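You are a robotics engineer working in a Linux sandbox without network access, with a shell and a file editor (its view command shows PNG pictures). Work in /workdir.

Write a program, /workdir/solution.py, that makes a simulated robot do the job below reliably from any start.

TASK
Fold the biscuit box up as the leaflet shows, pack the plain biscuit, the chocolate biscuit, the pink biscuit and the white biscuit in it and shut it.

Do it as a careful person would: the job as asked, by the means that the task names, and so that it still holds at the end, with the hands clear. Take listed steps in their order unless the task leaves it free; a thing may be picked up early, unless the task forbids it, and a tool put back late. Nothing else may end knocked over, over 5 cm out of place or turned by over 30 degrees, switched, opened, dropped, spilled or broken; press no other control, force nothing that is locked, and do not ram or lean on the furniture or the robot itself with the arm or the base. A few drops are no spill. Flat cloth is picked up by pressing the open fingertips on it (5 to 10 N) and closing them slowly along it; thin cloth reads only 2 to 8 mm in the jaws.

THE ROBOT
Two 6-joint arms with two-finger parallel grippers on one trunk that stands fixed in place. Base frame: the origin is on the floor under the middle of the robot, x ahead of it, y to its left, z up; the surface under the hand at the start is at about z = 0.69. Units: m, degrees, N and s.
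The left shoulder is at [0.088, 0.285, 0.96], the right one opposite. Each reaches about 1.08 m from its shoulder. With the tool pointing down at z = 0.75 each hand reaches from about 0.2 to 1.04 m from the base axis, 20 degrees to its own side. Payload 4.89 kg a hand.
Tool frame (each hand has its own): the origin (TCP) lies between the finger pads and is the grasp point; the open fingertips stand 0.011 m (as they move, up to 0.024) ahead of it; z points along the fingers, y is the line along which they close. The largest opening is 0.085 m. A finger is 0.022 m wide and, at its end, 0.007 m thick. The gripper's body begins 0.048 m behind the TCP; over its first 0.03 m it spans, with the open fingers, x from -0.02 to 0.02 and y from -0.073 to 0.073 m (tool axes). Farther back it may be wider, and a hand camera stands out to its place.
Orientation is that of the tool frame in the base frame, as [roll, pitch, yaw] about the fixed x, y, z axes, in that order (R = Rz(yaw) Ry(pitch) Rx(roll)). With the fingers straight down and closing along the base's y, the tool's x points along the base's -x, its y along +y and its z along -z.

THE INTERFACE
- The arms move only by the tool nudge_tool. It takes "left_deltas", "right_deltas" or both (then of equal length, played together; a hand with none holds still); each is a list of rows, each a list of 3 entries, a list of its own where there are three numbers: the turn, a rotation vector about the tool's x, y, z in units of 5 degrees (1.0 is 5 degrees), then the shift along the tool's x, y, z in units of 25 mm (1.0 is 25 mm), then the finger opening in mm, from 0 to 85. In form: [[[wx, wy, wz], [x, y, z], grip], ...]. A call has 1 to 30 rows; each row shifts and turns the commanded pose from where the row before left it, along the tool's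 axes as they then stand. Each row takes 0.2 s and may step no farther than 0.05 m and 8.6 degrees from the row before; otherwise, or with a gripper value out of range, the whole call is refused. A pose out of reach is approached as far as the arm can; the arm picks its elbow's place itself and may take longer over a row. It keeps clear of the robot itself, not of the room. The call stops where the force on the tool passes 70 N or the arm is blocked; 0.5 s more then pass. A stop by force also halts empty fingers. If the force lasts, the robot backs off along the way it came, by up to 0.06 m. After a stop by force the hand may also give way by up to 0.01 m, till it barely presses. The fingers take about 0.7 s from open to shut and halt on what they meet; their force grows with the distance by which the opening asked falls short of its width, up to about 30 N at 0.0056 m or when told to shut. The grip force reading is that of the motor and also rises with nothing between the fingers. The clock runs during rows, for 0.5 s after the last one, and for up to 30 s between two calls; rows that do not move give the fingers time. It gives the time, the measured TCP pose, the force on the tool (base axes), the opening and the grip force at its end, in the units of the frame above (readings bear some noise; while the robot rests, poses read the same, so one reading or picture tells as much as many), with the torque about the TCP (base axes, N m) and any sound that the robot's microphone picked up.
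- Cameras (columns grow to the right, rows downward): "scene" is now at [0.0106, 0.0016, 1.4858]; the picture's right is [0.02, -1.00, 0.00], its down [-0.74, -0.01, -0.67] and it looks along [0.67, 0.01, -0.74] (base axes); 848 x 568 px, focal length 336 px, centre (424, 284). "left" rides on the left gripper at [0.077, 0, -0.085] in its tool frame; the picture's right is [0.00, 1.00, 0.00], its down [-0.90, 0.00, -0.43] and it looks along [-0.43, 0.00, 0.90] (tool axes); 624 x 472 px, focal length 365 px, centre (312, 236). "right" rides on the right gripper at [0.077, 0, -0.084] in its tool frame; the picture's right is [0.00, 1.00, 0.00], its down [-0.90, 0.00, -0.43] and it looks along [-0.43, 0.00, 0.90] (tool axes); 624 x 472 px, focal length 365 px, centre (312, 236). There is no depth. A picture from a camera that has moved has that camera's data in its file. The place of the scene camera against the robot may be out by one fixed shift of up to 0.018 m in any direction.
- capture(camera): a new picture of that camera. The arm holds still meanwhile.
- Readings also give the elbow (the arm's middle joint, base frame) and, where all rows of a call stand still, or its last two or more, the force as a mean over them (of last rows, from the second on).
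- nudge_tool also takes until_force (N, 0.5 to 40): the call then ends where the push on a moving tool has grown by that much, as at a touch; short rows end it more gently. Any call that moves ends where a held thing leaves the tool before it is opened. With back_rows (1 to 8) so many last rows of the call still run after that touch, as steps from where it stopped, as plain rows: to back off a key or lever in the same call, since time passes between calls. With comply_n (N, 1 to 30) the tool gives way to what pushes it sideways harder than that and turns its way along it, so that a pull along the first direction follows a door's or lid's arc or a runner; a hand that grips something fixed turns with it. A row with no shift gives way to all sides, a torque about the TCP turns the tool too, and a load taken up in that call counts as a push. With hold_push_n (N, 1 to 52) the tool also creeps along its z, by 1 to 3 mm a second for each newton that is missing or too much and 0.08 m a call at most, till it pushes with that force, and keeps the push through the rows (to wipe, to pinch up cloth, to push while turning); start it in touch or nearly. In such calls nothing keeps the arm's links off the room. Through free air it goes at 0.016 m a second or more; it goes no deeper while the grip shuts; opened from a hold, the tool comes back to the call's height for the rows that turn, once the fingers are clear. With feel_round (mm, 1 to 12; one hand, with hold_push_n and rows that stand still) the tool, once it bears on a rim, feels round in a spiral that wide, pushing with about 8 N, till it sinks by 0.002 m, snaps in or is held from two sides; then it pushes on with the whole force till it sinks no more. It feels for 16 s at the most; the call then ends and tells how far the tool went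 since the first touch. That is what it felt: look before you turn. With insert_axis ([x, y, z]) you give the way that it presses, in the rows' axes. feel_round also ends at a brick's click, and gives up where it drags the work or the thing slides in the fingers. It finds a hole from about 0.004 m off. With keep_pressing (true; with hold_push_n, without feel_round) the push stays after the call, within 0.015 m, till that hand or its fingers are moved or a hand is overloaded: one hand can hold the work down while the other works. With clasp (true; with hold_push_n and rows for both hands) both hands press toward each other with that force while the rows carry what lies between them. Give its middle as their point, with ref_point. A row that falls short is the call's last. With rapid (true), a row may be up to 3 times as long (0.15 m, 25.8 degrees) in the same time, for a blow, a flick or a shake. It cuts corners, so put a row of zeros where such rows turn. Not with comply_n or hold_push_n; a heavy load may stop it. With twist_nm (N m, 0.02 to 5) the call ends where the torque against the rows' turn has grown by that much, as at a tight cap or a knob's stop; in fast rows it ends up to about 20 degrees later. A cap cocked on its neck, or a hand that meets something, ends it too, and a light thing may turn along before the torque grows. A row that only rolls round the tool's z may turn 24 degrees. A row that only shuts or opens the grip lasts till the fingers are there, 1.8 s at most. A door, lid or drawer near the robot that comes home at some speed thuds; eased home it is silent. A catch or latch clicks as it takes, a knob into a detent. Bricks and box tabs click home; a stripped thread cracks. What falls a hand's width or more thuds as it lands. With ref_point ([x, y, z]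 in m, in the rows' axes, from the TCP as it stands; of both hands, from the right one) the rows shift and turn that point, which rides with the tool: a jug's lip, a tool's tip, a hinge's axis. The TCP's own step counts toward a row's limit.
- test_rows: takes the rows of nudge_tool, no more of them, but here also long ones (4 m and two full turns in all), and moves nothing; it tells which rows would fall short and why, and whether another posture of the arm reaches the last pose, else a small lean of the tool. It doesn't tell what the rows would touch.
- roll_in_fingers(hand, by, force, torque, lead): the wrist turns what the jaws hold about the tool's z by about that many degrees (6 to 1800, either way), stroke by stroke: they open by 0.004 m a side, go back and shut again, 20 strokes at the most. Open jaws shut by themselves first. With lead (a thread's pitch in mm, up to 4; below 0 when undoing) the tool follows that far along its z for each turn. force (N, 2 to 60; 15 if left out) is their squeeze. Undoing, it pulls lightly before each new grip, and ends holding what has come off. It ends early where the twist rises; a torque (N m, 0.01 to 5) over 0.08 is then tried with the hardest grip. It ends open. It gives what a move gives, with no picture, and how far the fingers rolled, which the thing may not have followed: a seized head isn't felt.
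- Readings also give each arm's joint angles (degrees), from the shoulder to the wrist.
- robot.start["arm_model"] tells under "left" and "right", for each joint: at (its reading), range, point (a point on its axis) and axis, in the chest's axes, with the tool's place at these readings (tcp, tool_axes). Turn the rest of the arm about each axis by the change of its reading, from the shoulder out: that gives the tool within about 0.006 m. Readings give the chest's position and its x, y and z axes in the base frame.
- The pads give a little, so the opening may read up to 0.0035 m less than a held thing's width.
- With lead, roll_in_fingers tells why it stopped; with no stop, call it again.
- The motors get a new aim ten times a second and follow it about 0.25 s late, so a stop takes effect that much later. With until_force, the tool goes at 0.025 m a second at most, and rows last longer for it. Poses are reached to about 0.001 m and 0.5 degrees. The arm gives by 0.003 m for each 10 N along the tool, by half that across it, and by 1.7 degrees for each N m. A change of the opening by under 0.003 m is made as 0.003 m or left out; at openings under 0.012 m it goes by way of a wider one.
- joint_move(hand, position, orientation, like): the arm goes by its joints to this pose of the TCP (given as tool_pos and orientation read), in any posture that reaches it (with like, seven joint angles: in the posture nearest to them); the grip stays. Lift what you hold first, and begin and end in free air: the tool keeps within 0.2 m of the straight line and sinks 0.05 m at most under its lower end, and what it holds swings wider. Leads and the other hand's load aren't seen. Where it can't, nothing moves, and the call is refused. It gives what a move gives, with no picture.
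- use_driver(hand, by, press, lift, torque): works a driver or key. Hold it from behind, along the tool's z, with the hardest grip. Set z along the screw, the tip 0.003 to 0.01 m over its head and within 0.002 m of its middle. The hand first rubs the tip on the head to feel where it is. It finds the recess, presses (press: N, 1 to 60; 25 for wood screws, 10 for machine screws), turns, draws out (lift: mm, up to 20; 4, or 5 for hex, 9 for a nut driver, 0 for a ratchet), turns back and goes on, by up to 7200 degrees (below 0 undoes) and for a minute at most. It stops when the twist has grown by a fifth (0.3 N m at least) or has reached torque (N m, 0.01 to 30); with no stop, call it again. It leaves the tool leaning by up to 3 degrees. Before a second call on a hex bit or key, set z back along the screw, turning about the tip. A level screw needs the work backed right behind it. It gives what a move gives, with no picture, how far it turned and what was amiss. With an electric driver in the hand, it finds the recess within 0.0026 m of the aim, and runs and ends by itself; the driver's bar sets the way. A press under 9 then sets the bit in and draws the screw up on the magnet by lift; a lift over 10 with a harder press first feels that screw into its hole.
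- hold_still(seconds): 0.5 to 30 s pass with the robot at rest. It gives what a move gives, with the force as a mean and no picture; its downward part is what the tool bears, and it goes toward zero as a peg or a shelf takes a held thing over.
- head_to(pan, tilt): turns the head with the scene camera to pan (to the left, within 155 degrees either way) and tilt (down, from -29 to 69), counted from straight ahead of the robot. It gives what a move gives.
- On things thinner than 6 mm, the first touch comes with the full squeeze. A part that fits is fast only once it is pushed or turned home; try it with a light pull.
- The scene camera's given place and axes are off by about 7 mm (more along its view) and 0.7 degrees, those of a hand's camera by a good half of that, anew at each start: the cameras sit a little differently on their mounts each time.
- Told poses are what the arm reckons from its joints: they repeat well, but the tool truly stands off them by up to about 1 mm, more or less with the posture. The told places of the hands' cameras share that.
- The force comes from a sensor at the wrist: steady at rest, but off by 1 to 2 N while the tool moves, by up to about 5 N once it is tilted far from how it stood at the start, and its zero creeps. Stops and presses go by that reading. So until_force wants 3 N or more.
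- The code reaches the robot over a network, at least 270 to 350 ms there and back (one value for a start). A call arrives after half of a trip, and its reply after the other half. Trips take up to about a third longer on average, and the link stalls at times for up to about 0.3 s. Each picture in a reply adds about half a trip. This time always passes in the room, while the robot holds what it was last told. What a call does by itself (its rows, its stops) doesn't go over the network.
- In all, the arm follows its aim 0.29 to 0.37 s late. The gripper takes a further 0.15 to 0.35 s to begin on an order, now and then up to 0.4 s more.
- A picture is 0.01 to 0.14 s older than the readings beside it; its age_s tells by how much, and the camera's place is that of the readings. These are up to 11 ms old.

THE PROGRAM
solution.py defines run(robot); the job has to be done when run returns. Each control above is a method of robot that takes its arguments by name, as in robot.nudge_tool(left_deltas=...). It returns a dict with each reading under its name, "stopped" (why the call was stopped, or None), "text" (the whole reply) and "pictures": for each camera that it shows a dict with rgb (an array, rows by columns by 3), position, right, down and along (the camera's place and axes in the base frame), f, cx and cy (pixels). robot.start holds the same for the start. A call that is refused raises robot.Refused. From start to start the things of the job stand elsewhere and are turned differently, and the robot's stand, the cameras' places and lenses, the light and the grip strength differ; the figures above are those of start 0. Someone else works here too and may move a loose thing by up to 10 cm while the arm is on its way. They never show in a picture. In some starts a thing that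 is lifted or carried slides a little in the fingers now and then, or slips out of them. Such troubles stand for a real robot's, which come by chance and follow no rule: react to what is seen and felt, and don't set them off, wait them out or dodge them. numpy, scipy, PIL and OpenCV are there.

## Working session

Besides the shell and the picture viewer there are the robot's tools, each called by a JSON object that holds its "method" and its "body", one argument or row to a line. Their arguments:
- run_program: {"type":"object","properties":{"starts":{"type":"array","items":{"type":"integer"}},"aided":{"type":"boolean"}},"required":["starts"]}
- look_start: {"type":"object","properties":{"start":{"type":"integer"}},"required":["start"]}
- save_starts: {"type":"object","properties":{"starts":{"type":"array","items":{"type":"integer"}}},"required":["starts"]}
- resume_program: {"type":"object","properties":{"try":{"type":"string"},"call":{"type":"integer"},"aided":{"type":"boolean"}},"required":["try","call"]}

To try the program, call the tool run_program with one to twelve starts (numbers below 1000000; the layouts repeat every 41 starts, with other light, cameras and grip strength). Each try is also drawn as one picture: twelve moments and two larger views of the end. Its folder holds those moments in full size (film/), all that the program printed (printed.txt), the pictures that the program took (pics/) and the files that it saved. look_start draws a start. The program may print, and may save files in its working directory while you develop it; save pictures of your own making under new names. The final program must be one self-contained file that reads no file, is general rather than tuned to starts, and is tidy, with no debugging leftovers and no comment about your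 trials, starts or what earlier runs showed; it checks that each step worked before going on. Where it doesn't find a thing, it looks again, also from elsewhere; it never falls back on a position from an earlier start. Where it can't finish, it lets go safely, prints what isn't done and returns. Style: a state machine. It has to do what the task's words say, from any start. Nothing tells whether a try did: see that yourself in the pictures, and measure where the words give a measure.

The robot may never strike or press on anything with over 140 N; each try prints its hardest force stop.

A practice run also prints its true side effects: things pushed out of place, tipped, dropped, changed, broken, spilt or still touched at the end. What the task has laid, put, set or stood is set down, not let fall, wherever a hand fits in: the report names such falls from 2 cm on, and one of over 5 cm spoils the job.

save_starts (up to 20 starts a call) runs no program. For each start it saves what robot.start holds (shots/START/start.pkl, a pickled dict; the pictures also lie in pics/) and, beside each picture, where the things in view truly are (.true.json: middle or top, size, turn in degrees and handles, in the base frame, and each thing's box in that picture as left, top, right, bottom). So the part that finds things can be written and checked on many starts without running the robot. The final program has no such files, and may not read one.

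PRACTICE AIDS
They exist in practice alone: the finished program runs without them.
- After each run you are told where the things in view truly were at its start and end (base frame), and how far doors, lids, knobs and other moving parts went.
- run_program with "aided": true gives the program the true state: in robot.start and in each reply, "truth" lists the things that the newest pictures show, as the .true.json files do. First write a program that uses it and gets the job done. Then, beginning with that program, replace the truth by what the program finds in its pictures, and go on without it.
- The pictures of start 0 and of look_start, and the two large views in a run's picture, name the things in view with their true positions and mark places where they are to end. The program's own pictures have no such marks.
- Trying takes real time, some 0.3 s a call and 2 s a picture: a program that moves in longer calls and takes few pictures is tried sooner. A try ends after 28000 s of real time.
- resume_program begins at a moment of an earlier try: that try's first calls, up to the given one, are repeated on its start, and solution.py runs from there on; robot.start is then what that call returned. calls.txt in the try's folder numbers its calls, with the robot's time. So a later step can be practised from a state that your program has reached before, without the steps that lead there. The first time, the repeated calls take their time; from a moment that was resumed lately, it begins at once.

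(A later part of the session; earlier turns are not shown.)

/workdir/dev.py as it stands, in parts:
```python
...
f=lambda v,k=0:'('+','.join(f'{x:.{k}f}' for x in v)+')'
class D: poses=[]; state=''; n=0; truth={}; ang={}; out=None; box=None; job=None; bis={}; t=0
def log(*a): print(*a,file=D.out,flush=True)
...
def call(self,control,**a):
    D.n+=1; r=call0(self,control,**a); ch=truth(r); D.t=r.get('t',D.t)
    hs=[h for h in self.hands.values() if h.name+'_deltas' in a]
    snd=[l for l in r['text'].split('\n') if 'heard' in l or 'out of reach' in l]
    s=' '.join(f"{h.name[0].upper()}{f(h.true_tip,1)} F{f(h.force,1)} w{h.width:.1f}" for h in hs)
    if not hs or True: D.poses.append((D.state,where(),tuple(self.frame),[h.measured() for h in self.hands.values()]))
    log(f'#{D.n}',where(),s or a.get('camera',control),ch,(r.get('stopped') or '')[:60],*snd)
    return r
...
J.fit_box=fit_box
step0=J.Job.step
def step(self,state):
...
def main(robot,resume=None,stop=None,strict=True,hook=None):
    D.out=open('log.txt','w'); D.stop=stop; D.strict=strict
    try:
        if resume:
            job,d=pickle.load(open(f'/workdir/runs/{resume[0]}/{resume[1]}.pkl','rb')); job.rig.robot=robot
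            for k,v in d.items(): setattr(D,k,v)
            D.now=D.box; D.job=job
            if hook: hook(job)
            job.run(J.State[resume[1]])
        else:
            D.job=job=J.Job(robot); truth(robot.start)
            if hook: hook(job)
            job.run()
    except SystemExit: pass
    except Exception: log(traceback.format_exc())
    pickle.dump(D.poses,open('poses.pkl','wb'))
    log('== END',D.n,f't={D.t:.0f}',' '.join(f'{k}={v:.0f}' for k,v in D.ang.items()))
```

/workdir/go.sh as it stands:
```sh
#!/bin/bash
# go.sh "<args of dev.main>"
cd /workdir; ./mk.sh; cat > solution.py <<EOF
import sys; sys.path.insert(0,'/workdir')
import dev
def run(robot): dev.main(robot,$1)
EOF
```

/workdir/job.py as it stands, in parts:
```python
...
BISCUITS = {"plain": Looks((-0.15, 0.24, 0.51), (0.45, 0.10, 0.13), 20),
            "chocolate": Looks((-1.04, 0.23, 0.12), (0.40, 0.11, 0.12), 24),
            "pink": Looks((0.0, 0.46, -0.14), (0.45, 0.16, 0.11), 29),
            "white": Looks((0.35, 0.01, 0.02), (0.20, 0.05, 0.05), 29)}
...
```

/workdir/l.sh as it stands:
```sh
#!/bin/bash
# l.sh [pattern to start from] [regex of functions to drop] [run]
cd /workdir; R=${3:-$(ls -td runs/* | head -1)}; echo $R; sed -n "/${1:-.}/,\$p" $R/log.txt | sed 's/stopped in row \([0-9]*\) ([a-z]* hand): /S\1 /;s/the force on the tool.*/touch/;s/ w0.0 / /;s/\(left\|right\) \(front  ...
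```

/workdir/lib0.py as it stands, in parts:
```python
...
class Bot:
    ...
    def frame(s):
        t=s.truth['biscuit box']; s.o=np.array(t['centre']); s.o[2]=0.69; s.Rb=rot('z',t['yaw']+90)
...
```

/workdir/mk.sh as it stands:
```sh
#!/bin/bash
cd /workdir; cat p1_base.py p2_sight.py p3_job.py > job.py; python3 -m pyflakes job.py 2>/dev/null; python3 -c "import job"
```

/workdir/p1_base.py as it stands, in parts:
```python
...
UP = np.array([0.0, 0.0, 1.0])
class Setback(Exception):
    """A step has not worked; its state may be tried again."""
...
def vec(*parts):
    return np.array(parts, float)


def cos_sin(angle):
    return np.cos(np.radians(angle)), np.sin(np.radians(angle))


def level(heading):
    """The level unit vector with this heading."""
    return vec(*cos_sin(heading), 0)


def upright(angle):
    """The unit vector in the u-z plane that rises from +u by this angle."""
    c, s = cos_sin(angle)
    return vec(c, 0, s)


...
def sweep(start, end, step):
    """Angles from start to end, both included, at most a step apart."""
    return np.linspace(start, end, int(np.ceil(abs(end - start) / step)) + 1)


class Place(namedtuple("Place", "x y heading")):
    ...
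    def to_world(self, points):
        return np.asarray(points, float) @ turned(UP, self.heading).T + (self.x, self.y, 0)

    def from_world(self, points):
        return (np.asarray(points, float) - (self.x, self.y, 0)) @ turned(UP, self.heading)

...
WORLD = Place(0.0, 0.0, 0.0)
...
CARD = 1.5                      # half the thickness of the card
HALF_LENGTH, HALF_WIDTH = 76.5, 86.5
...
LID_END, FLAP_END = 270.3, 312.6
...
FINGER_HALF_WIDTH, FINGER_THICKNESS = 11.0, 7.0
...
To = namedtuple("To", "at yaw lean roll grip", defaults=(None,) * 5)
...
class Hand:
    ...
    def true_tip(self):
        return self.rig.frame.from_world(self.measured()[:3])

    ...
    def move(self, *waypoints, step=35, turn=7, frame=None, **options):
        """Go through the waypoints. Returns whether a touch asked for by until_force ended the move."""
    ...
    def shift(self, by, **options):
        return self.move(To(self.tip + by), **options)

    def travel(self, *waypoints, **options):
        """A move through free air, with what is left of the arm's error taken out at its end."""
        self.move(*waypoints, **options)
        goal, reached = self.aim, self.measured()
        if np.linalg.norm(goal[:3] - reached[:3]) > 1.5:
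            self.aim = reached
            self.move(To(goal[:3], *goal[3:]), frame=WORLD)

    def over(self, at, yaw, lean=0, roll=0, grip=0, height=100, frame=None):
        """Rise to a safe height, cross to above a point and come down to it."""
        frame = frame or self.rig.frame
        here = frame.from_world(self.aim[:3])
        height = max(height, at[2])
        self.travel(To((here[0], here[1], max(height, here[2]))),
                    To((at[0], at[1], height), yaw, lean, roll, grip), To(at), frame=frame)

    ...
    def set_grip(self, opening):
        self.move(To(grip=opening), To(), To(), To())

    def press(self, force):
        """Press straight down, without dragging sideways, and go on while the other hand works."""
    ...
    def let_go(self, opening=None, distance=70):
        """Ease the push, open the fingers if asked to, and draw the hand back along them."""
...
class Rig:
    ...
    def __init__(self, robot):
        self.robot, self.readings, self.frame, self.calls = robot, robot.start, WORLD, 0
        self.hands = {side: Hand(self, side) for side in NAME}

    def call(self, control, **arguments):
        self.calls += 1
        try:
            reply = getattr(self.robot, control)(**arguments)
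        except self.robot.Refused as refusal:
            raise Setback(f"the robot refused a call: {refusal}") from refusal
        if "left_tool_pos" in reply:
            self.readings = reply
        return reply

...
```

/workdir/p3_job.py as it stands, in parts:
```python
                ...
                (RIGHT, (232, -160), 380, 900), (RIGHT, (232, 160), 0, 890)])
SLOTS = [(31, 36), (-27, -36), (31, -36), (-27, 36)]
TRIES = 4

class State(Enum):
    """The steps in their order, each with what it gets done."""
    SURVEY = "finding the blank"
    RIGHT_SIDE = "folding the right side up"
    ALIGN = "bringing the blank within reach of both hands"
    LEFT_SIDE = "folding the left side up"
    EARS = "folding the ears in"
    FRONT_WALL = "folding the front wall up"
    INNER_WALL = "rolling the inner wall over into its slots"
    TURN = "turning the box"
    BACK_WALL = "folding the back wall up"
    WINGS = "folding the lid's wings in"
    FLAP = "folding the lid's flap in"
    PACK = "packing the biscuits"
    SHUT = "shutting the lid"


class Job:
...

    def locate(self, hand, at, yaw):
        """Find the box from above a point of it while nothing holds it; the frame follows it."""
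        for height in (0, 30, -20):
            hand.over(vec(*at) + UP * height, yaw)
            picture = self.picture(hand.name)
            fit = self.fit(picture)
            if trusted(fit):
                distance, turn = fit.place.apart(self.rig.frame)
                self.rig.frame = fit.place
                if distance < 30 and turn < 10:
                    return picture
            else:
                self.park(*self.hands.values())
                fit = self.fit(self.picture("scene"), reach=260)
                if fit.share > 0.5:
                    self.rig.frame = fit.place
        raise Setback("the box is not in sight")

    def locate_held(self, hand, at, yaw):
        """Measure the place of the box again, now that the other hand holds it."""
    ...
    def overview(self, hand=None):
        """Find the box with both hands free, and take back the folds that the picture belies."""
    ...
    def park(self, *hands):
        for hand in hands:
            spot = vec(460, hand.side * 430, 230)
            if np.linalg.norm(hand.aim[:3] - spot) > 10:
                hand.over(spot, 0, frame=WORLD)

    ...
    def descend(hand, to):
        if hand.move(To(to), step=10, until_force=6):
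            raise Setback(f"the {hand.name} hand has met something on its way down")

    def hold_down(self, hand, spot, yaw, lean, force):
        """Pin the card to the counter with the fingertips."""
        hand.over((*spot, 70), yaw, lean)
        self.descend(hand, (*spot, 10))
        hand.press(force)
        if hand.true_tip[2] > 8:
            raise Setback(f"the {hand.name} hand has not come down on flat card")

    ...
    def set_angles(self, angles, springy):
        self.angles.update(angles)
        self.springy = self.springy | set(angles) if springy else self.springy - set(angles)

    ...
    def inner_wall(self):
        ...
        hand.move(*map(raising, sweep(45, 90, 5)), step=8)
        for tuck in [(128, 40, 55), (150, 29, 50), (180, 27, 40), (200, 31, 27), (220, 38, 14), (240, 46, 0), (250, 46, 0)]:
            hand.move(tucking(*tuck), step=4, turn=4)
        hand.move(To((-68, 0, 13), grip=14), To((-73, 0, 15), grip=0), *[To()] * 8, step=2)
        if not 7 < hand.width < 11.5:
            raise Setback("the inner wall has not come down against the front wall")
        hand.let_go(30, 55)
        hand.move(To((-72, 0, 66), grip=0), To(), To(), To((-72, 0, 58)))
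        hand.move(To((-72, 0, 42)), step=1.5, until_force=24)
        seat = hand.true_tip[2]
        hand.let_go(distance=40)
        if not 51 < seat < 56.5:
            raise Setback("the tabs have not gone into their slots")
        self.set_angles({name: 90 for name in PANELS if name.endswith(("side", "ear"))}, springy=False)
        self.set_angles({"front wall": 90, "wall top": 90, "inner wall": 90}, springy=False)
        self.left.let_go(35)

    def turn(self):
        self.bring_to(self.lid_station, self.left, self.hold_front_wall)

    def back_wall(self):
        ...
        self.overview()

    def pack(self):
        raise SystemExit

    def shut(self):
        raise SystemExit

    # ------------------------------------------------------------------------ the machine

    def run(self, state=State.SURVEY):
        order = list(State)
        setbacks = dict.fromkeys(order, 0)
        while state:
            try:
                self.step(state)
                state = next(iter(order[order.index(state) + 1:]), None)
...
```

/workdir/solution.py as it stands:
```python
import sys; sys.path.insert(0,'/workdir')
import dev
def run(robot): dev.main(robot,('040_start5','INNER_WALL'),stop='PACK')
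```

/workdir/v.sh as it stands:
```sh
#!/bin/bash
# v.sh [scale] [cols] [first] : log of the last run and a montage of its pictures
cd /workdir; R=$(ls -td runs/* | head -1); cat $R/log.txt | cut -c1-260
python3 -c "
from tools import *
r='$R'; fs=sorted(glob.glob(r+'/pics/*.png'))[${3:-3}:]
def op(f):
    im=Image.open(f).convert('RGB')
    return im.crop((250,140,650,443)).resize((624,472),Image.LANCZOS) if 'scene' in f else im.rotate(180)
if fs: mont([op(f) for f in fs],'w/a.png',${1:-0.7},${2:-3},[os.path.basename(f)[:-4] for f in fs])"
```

{"method": "resume_program", "body": {
  "try": "040_start5",
  "call": 166,
  "aided": true
}}

```text
start 5: the program ran to its end; ended at 636 s after 61 calls; force stops 0; side effects: box lid is still touched; box right side is still touched; picture: runs/041_start5/film.png
truly, at the start (base frame, m): biscuit box middle [0.647, -0.064, 0.691], turned -111.0 degrees; plain biscuit middle [0.643, 0.148, 0.708], turned -15.0 degrees; biscuit box inside top [0.648, -0.065, 0.693], turned -111.0 degrees; chocolate biscuit middle [0.664, 0.231, 0.708], turned 35.0 degrees; pink biscuit middle [0.554, 0.174, 0.708], turned 85.0 degrees; white biscuit middle [0.575, 0.256, 0.708], turned 135.0 degrees; biscuit tray middle [0.61, 0.202, 0.694], turned 75.0 degrees; biscuit box right side middle [0.607, -0.169, 0.691], turned to -0.0 degrees (shut 90.0, open 0.0); biscuit box right back ear middle [0.702, -0.205, 0.691], turned to 0.0 degrees (shut 90.0, open 0.0); biscuit box back wall middle [0.742, -0.1, 0.691], turned to -0.0 degrees (shut 90.0, open 0.0); biscuit box left front ear middle [0.59, 0.077, 0.691], turned to -0.0 degrees (shut 90.0, open 0.0); biscuit box right front ear middle [0.511, -0.132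, 0.691], turned to -0.0 degrees (shut 90.0, open 0.0); biscuit box right lid wing middle [0.8, -0.231, 0.691], turned to 0.0 degrees (shut 90.0, open 0.0); biscuit box front wall middle [0.551, -0.028, 0.691], turned to -0.0 degrees (shut 90.0, open 0.0); biscuit box lid middle [0.833, -0.135, 0.691], turned to 0.0 degrees (shut 90.0, open 0.0); box leaflet middle [0.864, 0.302, 0.823], turned -89.0 degrees
truly, at the end (base frame, m): biscuit box middle [0.629, -0.084, 0.693], turned 180.0 degrees; plain biscuit middle [0.643, 0.148, 0.708], turned -15.0 degrees; biscuit box inside top [0.629, -0.086, 0.694], turned 180.0 degrees; biscuit box back wall middle [0.629, -0.187, 0.691], turned to 1.1 degrees (shut 90.0, open 0.0); biscuit box lid middle [0.629, -0.284, 0.691], turned to 0.1 degrees (shut 90.0, open 0.0); biscuit box right back ear middle [0.571, -0.159, 0.718], turned to 88.0 degrees (shut 90.0, open 0.0); biscuit box left back ear middle [0.688, -0.162, 0.717], turned to 82.6 degrees (shut 90.0, open 0.0); biscuit box right lid wing middle [0.527, -0.287, 0.692], turned to 0.2 degrees (shut 90.0, open 0.0); biscuit box left lid wing middle [0.73, -0.287, 0.692], turned to 0.3 degrees (shut 90.0, open 0.0); biscuit box right side middle [0.542, -0.085, 0.719], turned to 89.1 degrees (shut 90.0, open 0.0); biscuit box lid flap middle [0.629, -0.376, 0.692], turned to 1.4 degrees (shut 90.0, open 0.0); biscuit box left side middle [0.716, -0.085, 0.719], turned to 89.1 degrees (shut 90.0, open 0.0); biscuit box inner wall middle [0.629, -0.015, 0.721], turned to 92.3 degrees (shut 90.0, open 0.0); biscuit box wall top middle [0.629, -0.012, 0.746], turned to 86.8 degrees (shut 90.0, open 0.0); biscuit box front wall middle [0.629, -0.008, 0.72], turned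 to 89.4 degrees (shut 90.0, open 0.0); biscuit box right front ear middle [0.572, -0.011, 0.72], turned to 89.6 degrees (shut 90.0, open 0.0)
truly, parts that move: biscuit box right side turns from 90 (shut) to 0 (open) degrees: -0 at the start, -0 to 90.5 on the way, 89.1 at the end; biscuit box right back ear turns from 90 (shut) to 0 (open) degrees: 0 at the start, 0 to 88.1 on the way, 88 at the end; biscuit box back wall turns from 90 (shut) to 0 (open) degrees: -0 at the start, -0.3 to 88.1 on the way, 1.1 at the end; biscuit box left front ear turns from 90 (shut) to 0 (open) degrees: -0 at the start, -0 to 92.4 on the way, 89.6 at the end; biscuit box right front ear turns from 90 (shut) to 0 (open) degrees: -0 at the start, -0 to 92.7 on the way, 89.6 at the end; biscuit box right lid wing turns from 90 (shut) to 0 (open) degrees: 0 at the start, 0 to 0.2 on the way, 0.2 at the end; biscuit box front wall turns from 90 (shut) to 0 (open) degrees: -0 at the start, -0 to 90.5 on the way, 89.4 at the end; biscuit box lid turns from 90 (shut) to 0 (open) degrees: 0 at the start, -0.5 to 16 on the way, 0.1 at the end
```

```bash
cd /workdir && ./l.sh . 'pinch|lift_edge'
```

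```text
runs/041_start5
== INNER_WALL after call 166 t=0 RS=82 RF=86 RB=88 LS=90 LB=83 LF=90 BW=1 IW=14 WT=57 FW=52
#167 inner_wall:1048 R(-100.0,-0.2,68.8) F(-1.4,0.1,-3.3) w80.0  
#168 inner_wall:1049 R(-53.2,0.2,73.1) F(-3.5,-1.1,-3.6) w80.4 FW=87 RF=93 
#169 inner_wall:1051 R(-67.8,-0.5,69.0) F(-2.7,-1.2,-3.5) w52.4 box(628,-161,2,0,1) RF=90 
#170 inner_wall:1051 R(-61.6,-0.1,51.3) F(-4.0,0.5,-1.8) w48.1 FW=85 
#171 inner_wall:1051 R(-59.6,0.5,41.3) F(-2.3,-0.5,-1.7) w43.1 WT=75 IW=20 RS=86 
#172 inner_wall:1051 R(-57.7,0.0,35.3) F(-0.7,-0.6,0.1) w40.5 WT=90 FW=88 RS=89 
#173 inner_wall:1051 R(-57.4,-0.2,27.5) F(-0.1,-0.5,2.5) w38.0 WT=97 IW=31 
#174 inner_wall:1051 R(-60.7,-0.1,15.2) F(2.4,0.6,2.0) w33.3 IW=53 
#175 inner_wall:1051 R(-62.8,-0.5,12.4) F(5.8,0.8,1.8) w24.3 IW=62 
#176 inner_wall:1052 R(-72.0,0.6,14.2) F(5.4,3.0,-6.4) w9.1 box(626,-161,2,-1,0) IW=108 WT=72 
#177 inner_wall:1055 R(-73.1,-0.4,15.6) F(-0.0,0.3,-2.1) w30.0 IW=102 WT=77 
#178 inner_wall:1055 R(-73.3,-0.4,70.7) F(0.1,0.9,-1.8) w30.0  
#179 inner_wall:1056 R(-71.8,1.2,58.3) F(-0.1,0.1,-1.0)  
#180 inner_wall:1057 R(-70.7,0.4,54.4) F(1.0,0.1,1.0) WT=87 IW=92 S11 touch
#181 inner_wall:1059 R(-72.5,0.5,94.0) F(-0.5,-0.2,-1.8)  
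#182 inner_wall:1064 L(27.3,84.3,12.2) F(1.3,-1.4,3.4) w2.9  
#183 inner_wall:1064 L(26.0,85.5,9.3) F(0.1,0.1,0.0) w34.8  
#184 inner_wall:1064 L(26.1,84.8,80.4) F(-0.5,0.3,-0.8) w34.8  
== TURN after call 184 t=514 RS=89 RF=90 RB=88 LS=90 LB=83 LF=90 BW=1 IW=92 WT=87 FW=88
   fit left err (1.1,-0.2,0.2) 146 0.90 0.3 
#190 pinch:819 L(-72.4,0.6,23.1) F(-0.7,-0.1,-0.4) w9.7 box(628,-160,2,-1,0) 
#191 bring_to:840 L(2.2,150.1,23.0) F(-0.2,-0.1,-0.6) w9.7 box(631,-83,2,-90,0) 
#192 bring_to:843 L(-73.6,0.6,22.0) F(0.4,-0.0,-0.8) w9.7  
#193 bring_to:844 L(-73.7,0.5,21.3) F(-0.1,-0.3,-0.6) w35.2  
#194 bring_to:844 L(-73.9,0.7,92.2) F(-0.2,-0.3,-1.1) w35.2  
   fit left err (1.2,-0.9,0.0) 132 0.81 0.3 
== BACK_WALL after call 196 t=548 RS=89 RF=90 RB=88 LS=90 LB=83 LF=90 BW=1 IW=92 WT=87 FW=88
   fit right err (0.2,0.0,-0.4) 225 0.96 0.3 
#202 slip_under:1003 R(340.1,-0.4,56.6) F(-0.9,-0.4,-2.5)  
#203 slip_under:1005 L(-78.5,0.6,22.3) F(1.5,-0.1,-1.0) w9.7 box(630,-82,19,-90,13) 
#204 slip_under:1006 R(299.9,-0.0,57.4) F(0.8,-1.1,-2.0)  
#205 slip_under:1007 L(-72.8,0.4,22.3) F(-0.8,-0.4,-0.3) w9.7 box(630,-85,4,-90,1) FW=90 LID=9 
#206 back_wall:1080 R(44.2,0.5,219.1) F(1.2,-0.2,-1.2) FL=3 LID=16 BW=88 
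#207 back_wall:1081 right  
#208 back_wall:1083 R(296.8,0.1,64.9) F(0.0,-1.4,-1.7) box(630,-85,2,-90,0) LID=5 
#209 back_wall:1084 R(148.6,0.4,218.8) F(0.1,-0.1,-1.1)  
#210 back_wall:1085 R(226.6,0.4,6.9) F(0.1,-0.3,-1.4) LID=2 
#211 back_wall:1086 R(226.4,0.5,2.9) F(0.2,-4.0,14.4)  
#212 back_wall:1086 R(226.4,0.5,2.9) F(-0.4,1.3,14.4)  
#213 back_wall:1087 hold_still  
#214 back_wall:1088 L(-73.5,0.1,21.4) F(0.0,-0.1,-0.3) w35.2  
#215 back_wall:1088 L(-73.4,0.1,92.4) F(0.4,0.0,-0.6) w35.2 BW=-0 
#216 back_wall:1089 R(226.7,-1.3,3.2) F(0.5,0.8,1.3)  
#217 back_wall:1089 R(226.5,-1.8,72.5) F(-0.1,-0.0,-1.0)  
== WINGS after call 217 t=610 RS=89 RF=90 RB=88 LS=90 LB=83 LF=90 BW=-0 IW=92 WT=87 FW=90 LID=2 FL=3
   fit right err (0.8,-2.2,-0.6) 134 0.55 0.4 
#225 hold_down:806 L(145.7,0.4,8.2) F(-4.7,-10.4,39.4) box(629,-84,5,-90,2) 
#226 hold_down:806 L(145.6,0.3,8.3) F(1.9,0.9,39.0) box(629,-84,3,-90,1) 
!! SETBACK the left hand has not come down on flat card
#227  scene  
== END 227 t=635 RS=89 RF=90 RB=88 LS=90 LB=83 LF=90 BW=-0 IW=92 WT=87 FW=90 LID=2 FL=3
```

```bash
cd /workdir && grep -c heard runs/041_start5/log.txt; grep heard runs/041_start5/log.txt | cut -c1-30,150-; ./v.sh 0.75 3 -6 >/dev/null
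```

```text
1
#180 inner_wall:1057 R(-70.7,0ck
```

View /workdir/w/a.png

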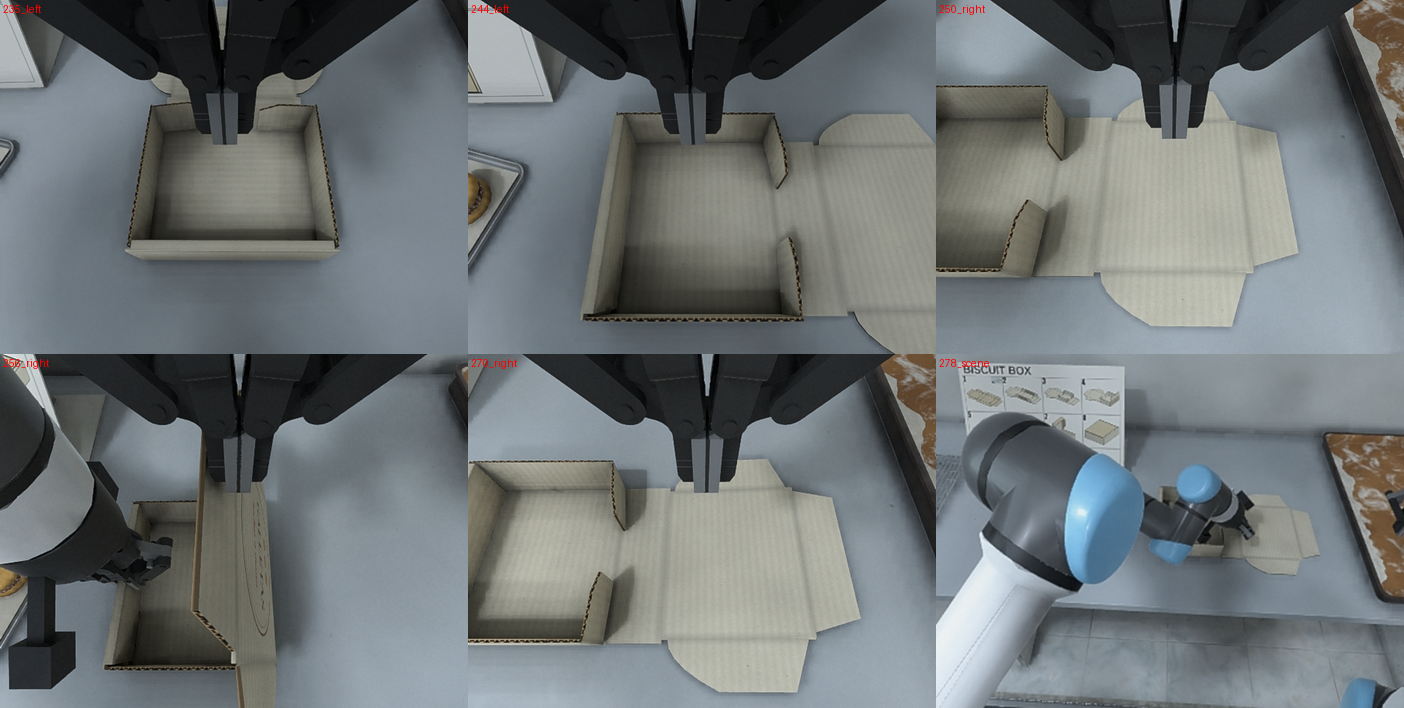

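```bash
cd /workdir && python3 - <<'E'
s=open('p1_base.py').read()
s=s.replace("self.robot, self.readings, self.frame, self.calls = robot, robot.start, WORLD, 0","self.robot, self.readings, self.frame = robot, robot.start, WORLD\n        self.calls = self.clicks = 0")
s=s.replace('''        if "left_tool_pos" in reply:''','''        self.clicks += reply["text"].count("click")
        if "left_tool_pos" in reply:''')
open('p1_base.py','w').write(s)
s=open('p3_job.py').read()
s=s.replace("if hand.true_tip[2] > 8:","if hand.true_tip[2] > 2 * CARD + FINGER_HALF_WIDTH * cos_sin(lean)[1] + 4:")
s=s.replace('''        hand.move(To((-72, 0, 42)), step=1.5, until_force=24)
        seat = hand.true_tip[2]
''','''        hand.press(24)
        seat = hand.true_tip[2]
''').replace("if not 51 < seat < 56.5:","if not self.rig.clicks or not 51 < seat < 56.5:")
s=s.replace('''        self.left.let_go(35)
        hand.let_go()

''','''        self.left.let_go(35)
        hand.let_go()
        self.set_angles({"back wall": 4, "lid": 0}, springy=True)

''')
s=s.replace("def locate(self, hand, at, yaw):","def locate(self, hand, at, yaw, grip=0):").replace("hand.over(vec(*at) + UP * height, yaw)","hand.over(vec(*at) + UP * height, yaw, grip=grip)")
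s=s.replace("hand.over(spot, 0, frame=WORLD)","hand.over(spot, 0, grip=None if hand.laden else 0, frame=WORLD)") if False else s
s=s.replace("SLOTS = [(31, 36), (-27, -36), (31, -36), (-27, 36)]","""# The biscuits' places in the order of packing, each with the lean that lets the hand reach it.
SLOTS = [((31, 36), 12), ((-27, -36), 0), ((31, -36), 12), ((-27, 36), 0)]
SLOT_YAW = 38
BISCUIT_GRIP, GRIP_HEIGHT = 50.0, 13.0""")
a=s.index('    def pack(self):'); b=s.index('    # ------------------------------------------------------------------------ the machine')
s=s[:a]+'''    def in_box(self, point):
        return (np.abs(self.rig.frame.from_world(point)[:2]) < (HALF_LENGTH - 10, HALF_WIDTH - 10)).all()

    def take_stock(self):
        """Look into the box; returns where the biscuits in it lie (box frame)."""
        picture = self.locate(self.left, (0, 0, 130), 90, grip=85)
        found = {kind: find_biscuit(picture, kind, self.rig.frame.to_world((0, 0, 0)), 75) for kind in BISCUITS}
        return {kind: self.rig.frame.from_world(spot) for kind, spot in found.items()
                if spot is not None and self.in_box(spot)}

    def seek_biscuit(self, kind):
        """Find a biscuit from above the tray, or else with the head camera."""
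        self.left.over(self.tray + (-20, 20, 170), -45, grip=85, frame=WORLD)
        spot = find_biscuit(self.picture("left"), kind, self.tray, 170)
        for around, reach in ((self.tray, 250), (self.rig.frame.to_world((0, 0, 0)), 400)):
            if spot is None:
                self.park(*self.hands.values())
                spot = find_biscuit(self.picture("scene"), kind, around, reach)
        if spot is None:
            raise Setback(f"the {kind} biscuit is not in sight")
        return spot

    def pick(self, kind, lean):
        hand, spot, yaw = self.left, self.seek_biscuit(kind), -45
        for _ in range(4):
            hand.over(spot + 75 * UP, yaw, lean, grip=74, frame=WORLD)
            picture = self.picture(hand.name)
            seen = find_biscuit(picture, kind, spot, 130)
            if seen is None:
                raise Setback(f"the {kind} biscuit is no longer where it was")
            others = [find_biscuit(picture, other, seen, 110) for other in BISCUITS if other != kind]
            aimed, spot, yaw = (spot, yaw), seen, free_yaw(seen, [other for other in others if other is not None])
            if np.linalg.norm(aimed[0] - spot) < 15 and aimed[1] == yaw:
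                break
        hand.travel(To(spot + 45 * UP, yaw), frame=WORLD)
        self.descend(hand, self.rig.frame.from_world(spot + GRIP_HEIGHT * UP))
        hand.move(To(grip=58), To(grip=54), To(grip=BISCUIT_GRIP), *[To()] * 4)
        self.check_biscuit(kind)
        hand.shift(100 * UP, step=12)

    def check_biscuit(self, kind):
        if not (BISCUIT_GRIP - 1.5 < self.left.width < 56 and self.rig.readings["left_finger_force"] > 3):
            raise Setback(f"the {kind} biscuit is not between the fingers")

    def put(self, kind, slot, lean):
        hand = self.left
        self.locate(hand, (0, 0, 130), 90, grip=None)
        hand.over((*slot, 75), SLOT_YAW, lean, grip=None, height=75)
        self.check_biscuit(kind)
        hand.move(To((*slot, GRIP_HEIGHT - 3)), step=5, until_force=3)
        if hand.true_tip[2] > GRIP_HEIGHT + 12:
            raise Setback(f"the {kind} biscuit has met something above its place")
        hand.set_grip(59)
        hand.let_go(distance=75)

    def pack(self):
        self.park(self.right)
        while True:
            stock = self.take_stock()
            missing = [kind for kind in BISCUITS if kind not in stock]
            if not missing:
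                return
            if missing[0] in self.packed:
                del self.packed[missing[0]]
                raise Setback(f"the {missing[0]} biscuit is not in the box")
            slot, lean = next((slot for slot in SLOTS if all(
                np.linalg.norm(spot[:2] - slot[0]) > 45 for spot in stock.values())), SLOTS[-1])
            self.pick(missing[0], lean)
            self.put(missing[0], slot, lean)
            self.packed[missing[0]] = slot

    def shut(self):
        hand, horn, across = self.right, self.left, 20

        def pushing(corner, lean):
            return To(corner + FINGER_HALF_WIDTH * upright(-lean) + (0, -across, 0), 180, lean)

        def raising(angle):
            """Against the flap while the lid lies low, and then down behind the lid."""
            end = vec(HALF_LENGTH, 0, CARD) + (LID_END - HALF_LENGTH) * upright(angle)
            along, inward = (np.interp(angle, (30, 50, 70), offsets) for offsets in ((8, 0, -16), (20, -2, -CARD)))
            return pushing(end + along * upright(angle) + inward * upright(angle + 90), 25)

        def closing(angle):
            lean, normal = np.interp(angle, (110, 150), (25, 35)), upright(angle - 90)
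            face = vec(HALF_LENGTH, -across, 52.6) + np.interp(angle, (90, 130), (125, 108)) * upright(angle)
            return To(face + normal * (CARD + FINGER_HALF_WIDTH * abs(normal @ upright(-lean))), 180, lean)

        def close_to(*angles):
            for angle in angles:
                hand.move(closing(angle), step=5)
                if np.linalg.norm(hand.force) > 16:
                    raise Setback("the lid jams")

        self.overview(horn)
        horn.over((-74, across, 80), 0, 40)
        self.descend(horn, (-74, across, 63))
        horn.press(15)
        if not 53 < horn.true_tip[2] < 62:
            raise Setback("the left hand has not come down on the front wall")
        self.locate_held(hand, (200, -30, 150), 90)
        start = raising(0)
        hand.over(start.at + (25, 0, 0), 180, 25)
        hand.move(*map(raising, sweep(0, 90, 5)), *map(closing, sweep(95, 120, 5)), step=15)
        close_to(128, 136, 144, 150, 155)
        foot = horn.tip
        horn.move(*[To(foot + UP * (0.08 * (40 - lean) - 5), lean=lean) for lean in (20, 0)], turn=3)
        horn.press(15)
        close_to(160, 165)
        horn.move(To(horn.tip + (-10, 0, 17)), step=3)
        horn.shift((-60, 0, 50))
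        close_to(170, 175, 179)
        hand.let_go(distance=60)
        self.set_angles({"back wall": 90, "lid": 90}, springy=True)
        self.set_angles({"left wing": 90, "right wing": 90, "flap": 90}, springy=False)
        self.park(horn)
        self.locate(hand, (60, 0, 170), 180)

'''+s[b:]
s=s.replace('''

class State(Enum):''','''

def free_yaw(spot, neighbours):
    """The hand's heading, as near its usual one as may be, at which the open fingers clear the neighbours."""
    def room(yaw):
        fingers = [spot + way * 42 * level(yaw + 90) for way in (1, -1)]
        return min([45] + [np.linalg.norm(finger - other) for finger in fingers for other in neighbours])

    return max((-45, -15, -75, 15, -105, 45), key=room)


class State(Enum):''')
open('p3_job.py','w').write(s)
s=open('dev.py').read()
s=s.replace("w{h.width:.1f}\"","w{h.width:.1f}\"+(f\" g{self.readings[h.name+'_finger_force']:.0f}\" if 45<h.width<57 else '')")
s=s.replace("ch,(r.get('stopped') or '')[:60],*snd)","ch,*snd,(r.get('stopped') or '')[:90])")
s=s.replace("step0=J.Job.step","""fb0=J.find_biscuit
def find_biscuit(picture,kind,around,reach):
    r=fb0(picture,kind,around,reach); t=D.bis.get(kind+' biscuit')
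    if r is not None: log('   see',kind,f(r[:2]-t[:2],1) if t is not None else f(r[:2]))
    return r
J.find_biscuit=find_biscuit
step0=J.Job.step""")
s=s.replace("            D.now=D.box; D.job=job\n","            D.now=D.box; D.job=job; job.rig.__dict__.setdefault('clicks',0)\n")
open('dev.py','w').write(s)
E
./go.sh "('041_start5','WINGS'),hook=lambda j:j.set_angles({'back wall':4,'lid':0},True)"
```

```text
(no output)
```

{"method": "resume_program", "body": {
  "try": "041_start5",
  "call": 217,
  "aided": true
}}

```text
start 5: the program ran to its end; ended at 674 s after 35 calls; force stops 0; side effects: box lid is still touched; box left dust is still touched; box right side is still touched; picture: runs/042_start5/film.png
truly, at the start (base frame, m): biscuit box middle [0.647, -0.064, 0.691], turned -111.0 degrees; plain biscuit middle [0.643, 0.148, 0.708], turned -15.0 degrees; biscuit box inside top [0.648, -0.065, 0.693], turned -111.0 degrees; chocolate biscuit middle [0.664, 0.231, 0.708], turned 35.0 degrees; pink biscuit middle [0.554, 0.174, 0.708], turned 85.0 degrees; white biscuit middle [0.575, 0.256, 0.708], turned 135.0 degrees; biscuit tray middle [0.61, 0.202, 0.694], turned 75.0 degrees; biscuit box right side middle [0.607, -0.169, 0.691], turned to -0.0 degrees (shut 90.0, open 0.0); biscuit box right back ear middle [0.702, -0.205, 0.691], turned to 0.0 degrees (shut 90.0, open 0.0); biscuit box back wall middle [0.742, -0.1, 0.691], turned to -0.0 degrees (shut 90.0, open 0.0); biscuit box left front ear middle [0.59, 0.077, 0.691], turned to -0.0 degrees (shut 90.0, open 0.0); biscuit box right front ear middle [0.511, -0.132, 0.691], turned to -0.0 degrees (shut 90.0, open 0.0); biscuit box right lid wing middle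 [0.8, -0.231, 0.691], turned to 0.0 degrees (shut 90.0, open 0.0); biscuit box front wall middle [0.551, -0.028, 0.691], turned to -0.0 degrees (shut 90.0, open 0.0); biscuit box lid middle [0.833, -0.135, 0.691], turned to 0.0 degrees (shut 90.0, open 0.0); box leaflet middle [0.864, 0.302, 0.823], turned -89.0 degrees
truly, at the end (base frame, m): biscuit box middle [0.631, -0.085, 0.692], turned 177.0 degrees; biscuit box back wall middle [0.626, -0.187, 0.691], turned to 0.2 degrees (shut 90.0, open 0.0); biscuit box left lid wing middle [0.721, -0.292, 0.692], turned to 1.4 degrees (shut 90.0, open 0.0); biscuit box lid middle [0.62, -0.284, 0.691], turned to 0.1 degrees (shut 90.0, open 0.0); biscuit box right back ear middle [0.569, -0.156, 0.718], turned to 88.0 degrees (shut 90.0, open 0.0); biscuit box left back ear middle [0.685, -0.165, 0.717], turned to 82.6 degrees (shut 90.0, open 0.0); biscuit box right lid wing middle [0.519, -0.282, 0.692], turned to 0.3 degrees (shut 90.0, open 0.0); biscuit box lid flap middle [0.615, -0.376, 0.692], turned to 1.3 degrees (shut 90.0, open 0.0); biscuit box right side middle [0.544, -0.08, 0.718], turned to 89.0 degrees (shut 90.0, open 0.0); biscuit box left side middle [0.718, -0.09, 0.718], turned to 89.0 degrees (shut 90.0, open 0.0); biscuit box inner wall middle [0.635, -0.015, 0.718], turned to 92.3 degrees (shut 90.0, open 0.0); biscuit box wall top middle [0.635, -0.012, 0.743], turned to 86.8 degrees (shut 90.0, open 0.0); biscuit box left front ear middle [0.692, -0.015, 0.718], turned to 89.6 degrees (shut 90.0, open 0.0); floured tray middle [0.715, -0.685, 0.707], turned -90.0 degrees
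truly, parts that move: biscuit box right side turns from 90 (shut) to 0 (open) degrees: -0 at the start, -0 to 90.1 on the way, 89 at the end; biscuit box right back ear turns from 90 (shut) to 0 (open) degrees: 0 at the start, 0 to 89.5 on the way, 88 at the end; biscuit box back wall turns from 90 (shut) to 0 (open) degrees: -0 at the start, -1.5 to 88.1 on the way, 0.2 at the end; biscuit box left front ear turns from 90 (shut) to 0 (open) degrees: -0 at the start, -0 to 89.8 on the way, 89.6 at the end; biscuit box right front ear turns from 90 (shut) to 0 (open) degrees: -0 at the start, -0 to 92.7 on the way, 89.6 at the end; biscuit box right lid wing turns from 90 (shut) to 0 (open) degrees: 0 at the start, 0 to 0.3 on the way, 0.3 at the end; biscuit box front wall turns from 90 (shut) to 0 (open) degrees: -0 at the start, -0 to 90.3 on the way, 89.4 at the end; biscuit box lid turns from 90 (shut) to 0 (open) degrees: 0 at the start, -0.5 to 16 on the way, 0.1 at the end
```

```bash
cd /workdir && ./l.sh . 'pinch|lift_edge|crease'
```

```text
runs/042_start5
== WINGS after call 217 t=0 RS=89 RF=90 RB=88 LS=90 LB=83 LF=90 BW=-0 IW=92 WT=87 FW=90 LID=2 FL=3
   fit right err (0.5,0.3,-0.5) 234 0.96 0.3 back wall=1 lid=2 
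#225 hold_down:820 L(144.2,0.1,8.0) F(-5.3,-10.3,39.8) box(629,-84,4,-90,2) 
#226 hold_down:820 L(144.3,0.0,8.1) F(1.3,0.9,39.4) box(629,-84,2,-90,1) 
   fit right err (0.7,-0.3,-0.5) 188 0.95 0.3 back wall=0 lid=0 
#233 crease:905 R(232.0,144.1,0.5) F(0.3,0.5,-1.5)  S5 touch
#243 lift_edge:878 R(233.6,131.2,1.1) F(2.7,17.8,-1.6) box(630,-84,2,-92,0) 
!! SETBACK the panel's edge slips off the fingertips
#252  scene  
== END 252 t=674 RS=89 RF=90 RB=88 LS=90 LB=83 LF=90 BW=-0 IW=92 WT=87 FW=90 LID=2 FL=3
```

```bash
cd /workdir && wc -l p1_base.py p2_sight.py p3_job.py dev.py
```

```text
  372 p1_base.py
  288 p2_sight.py
  612 p3_job.py
   80 dev.py
 1352 total
```

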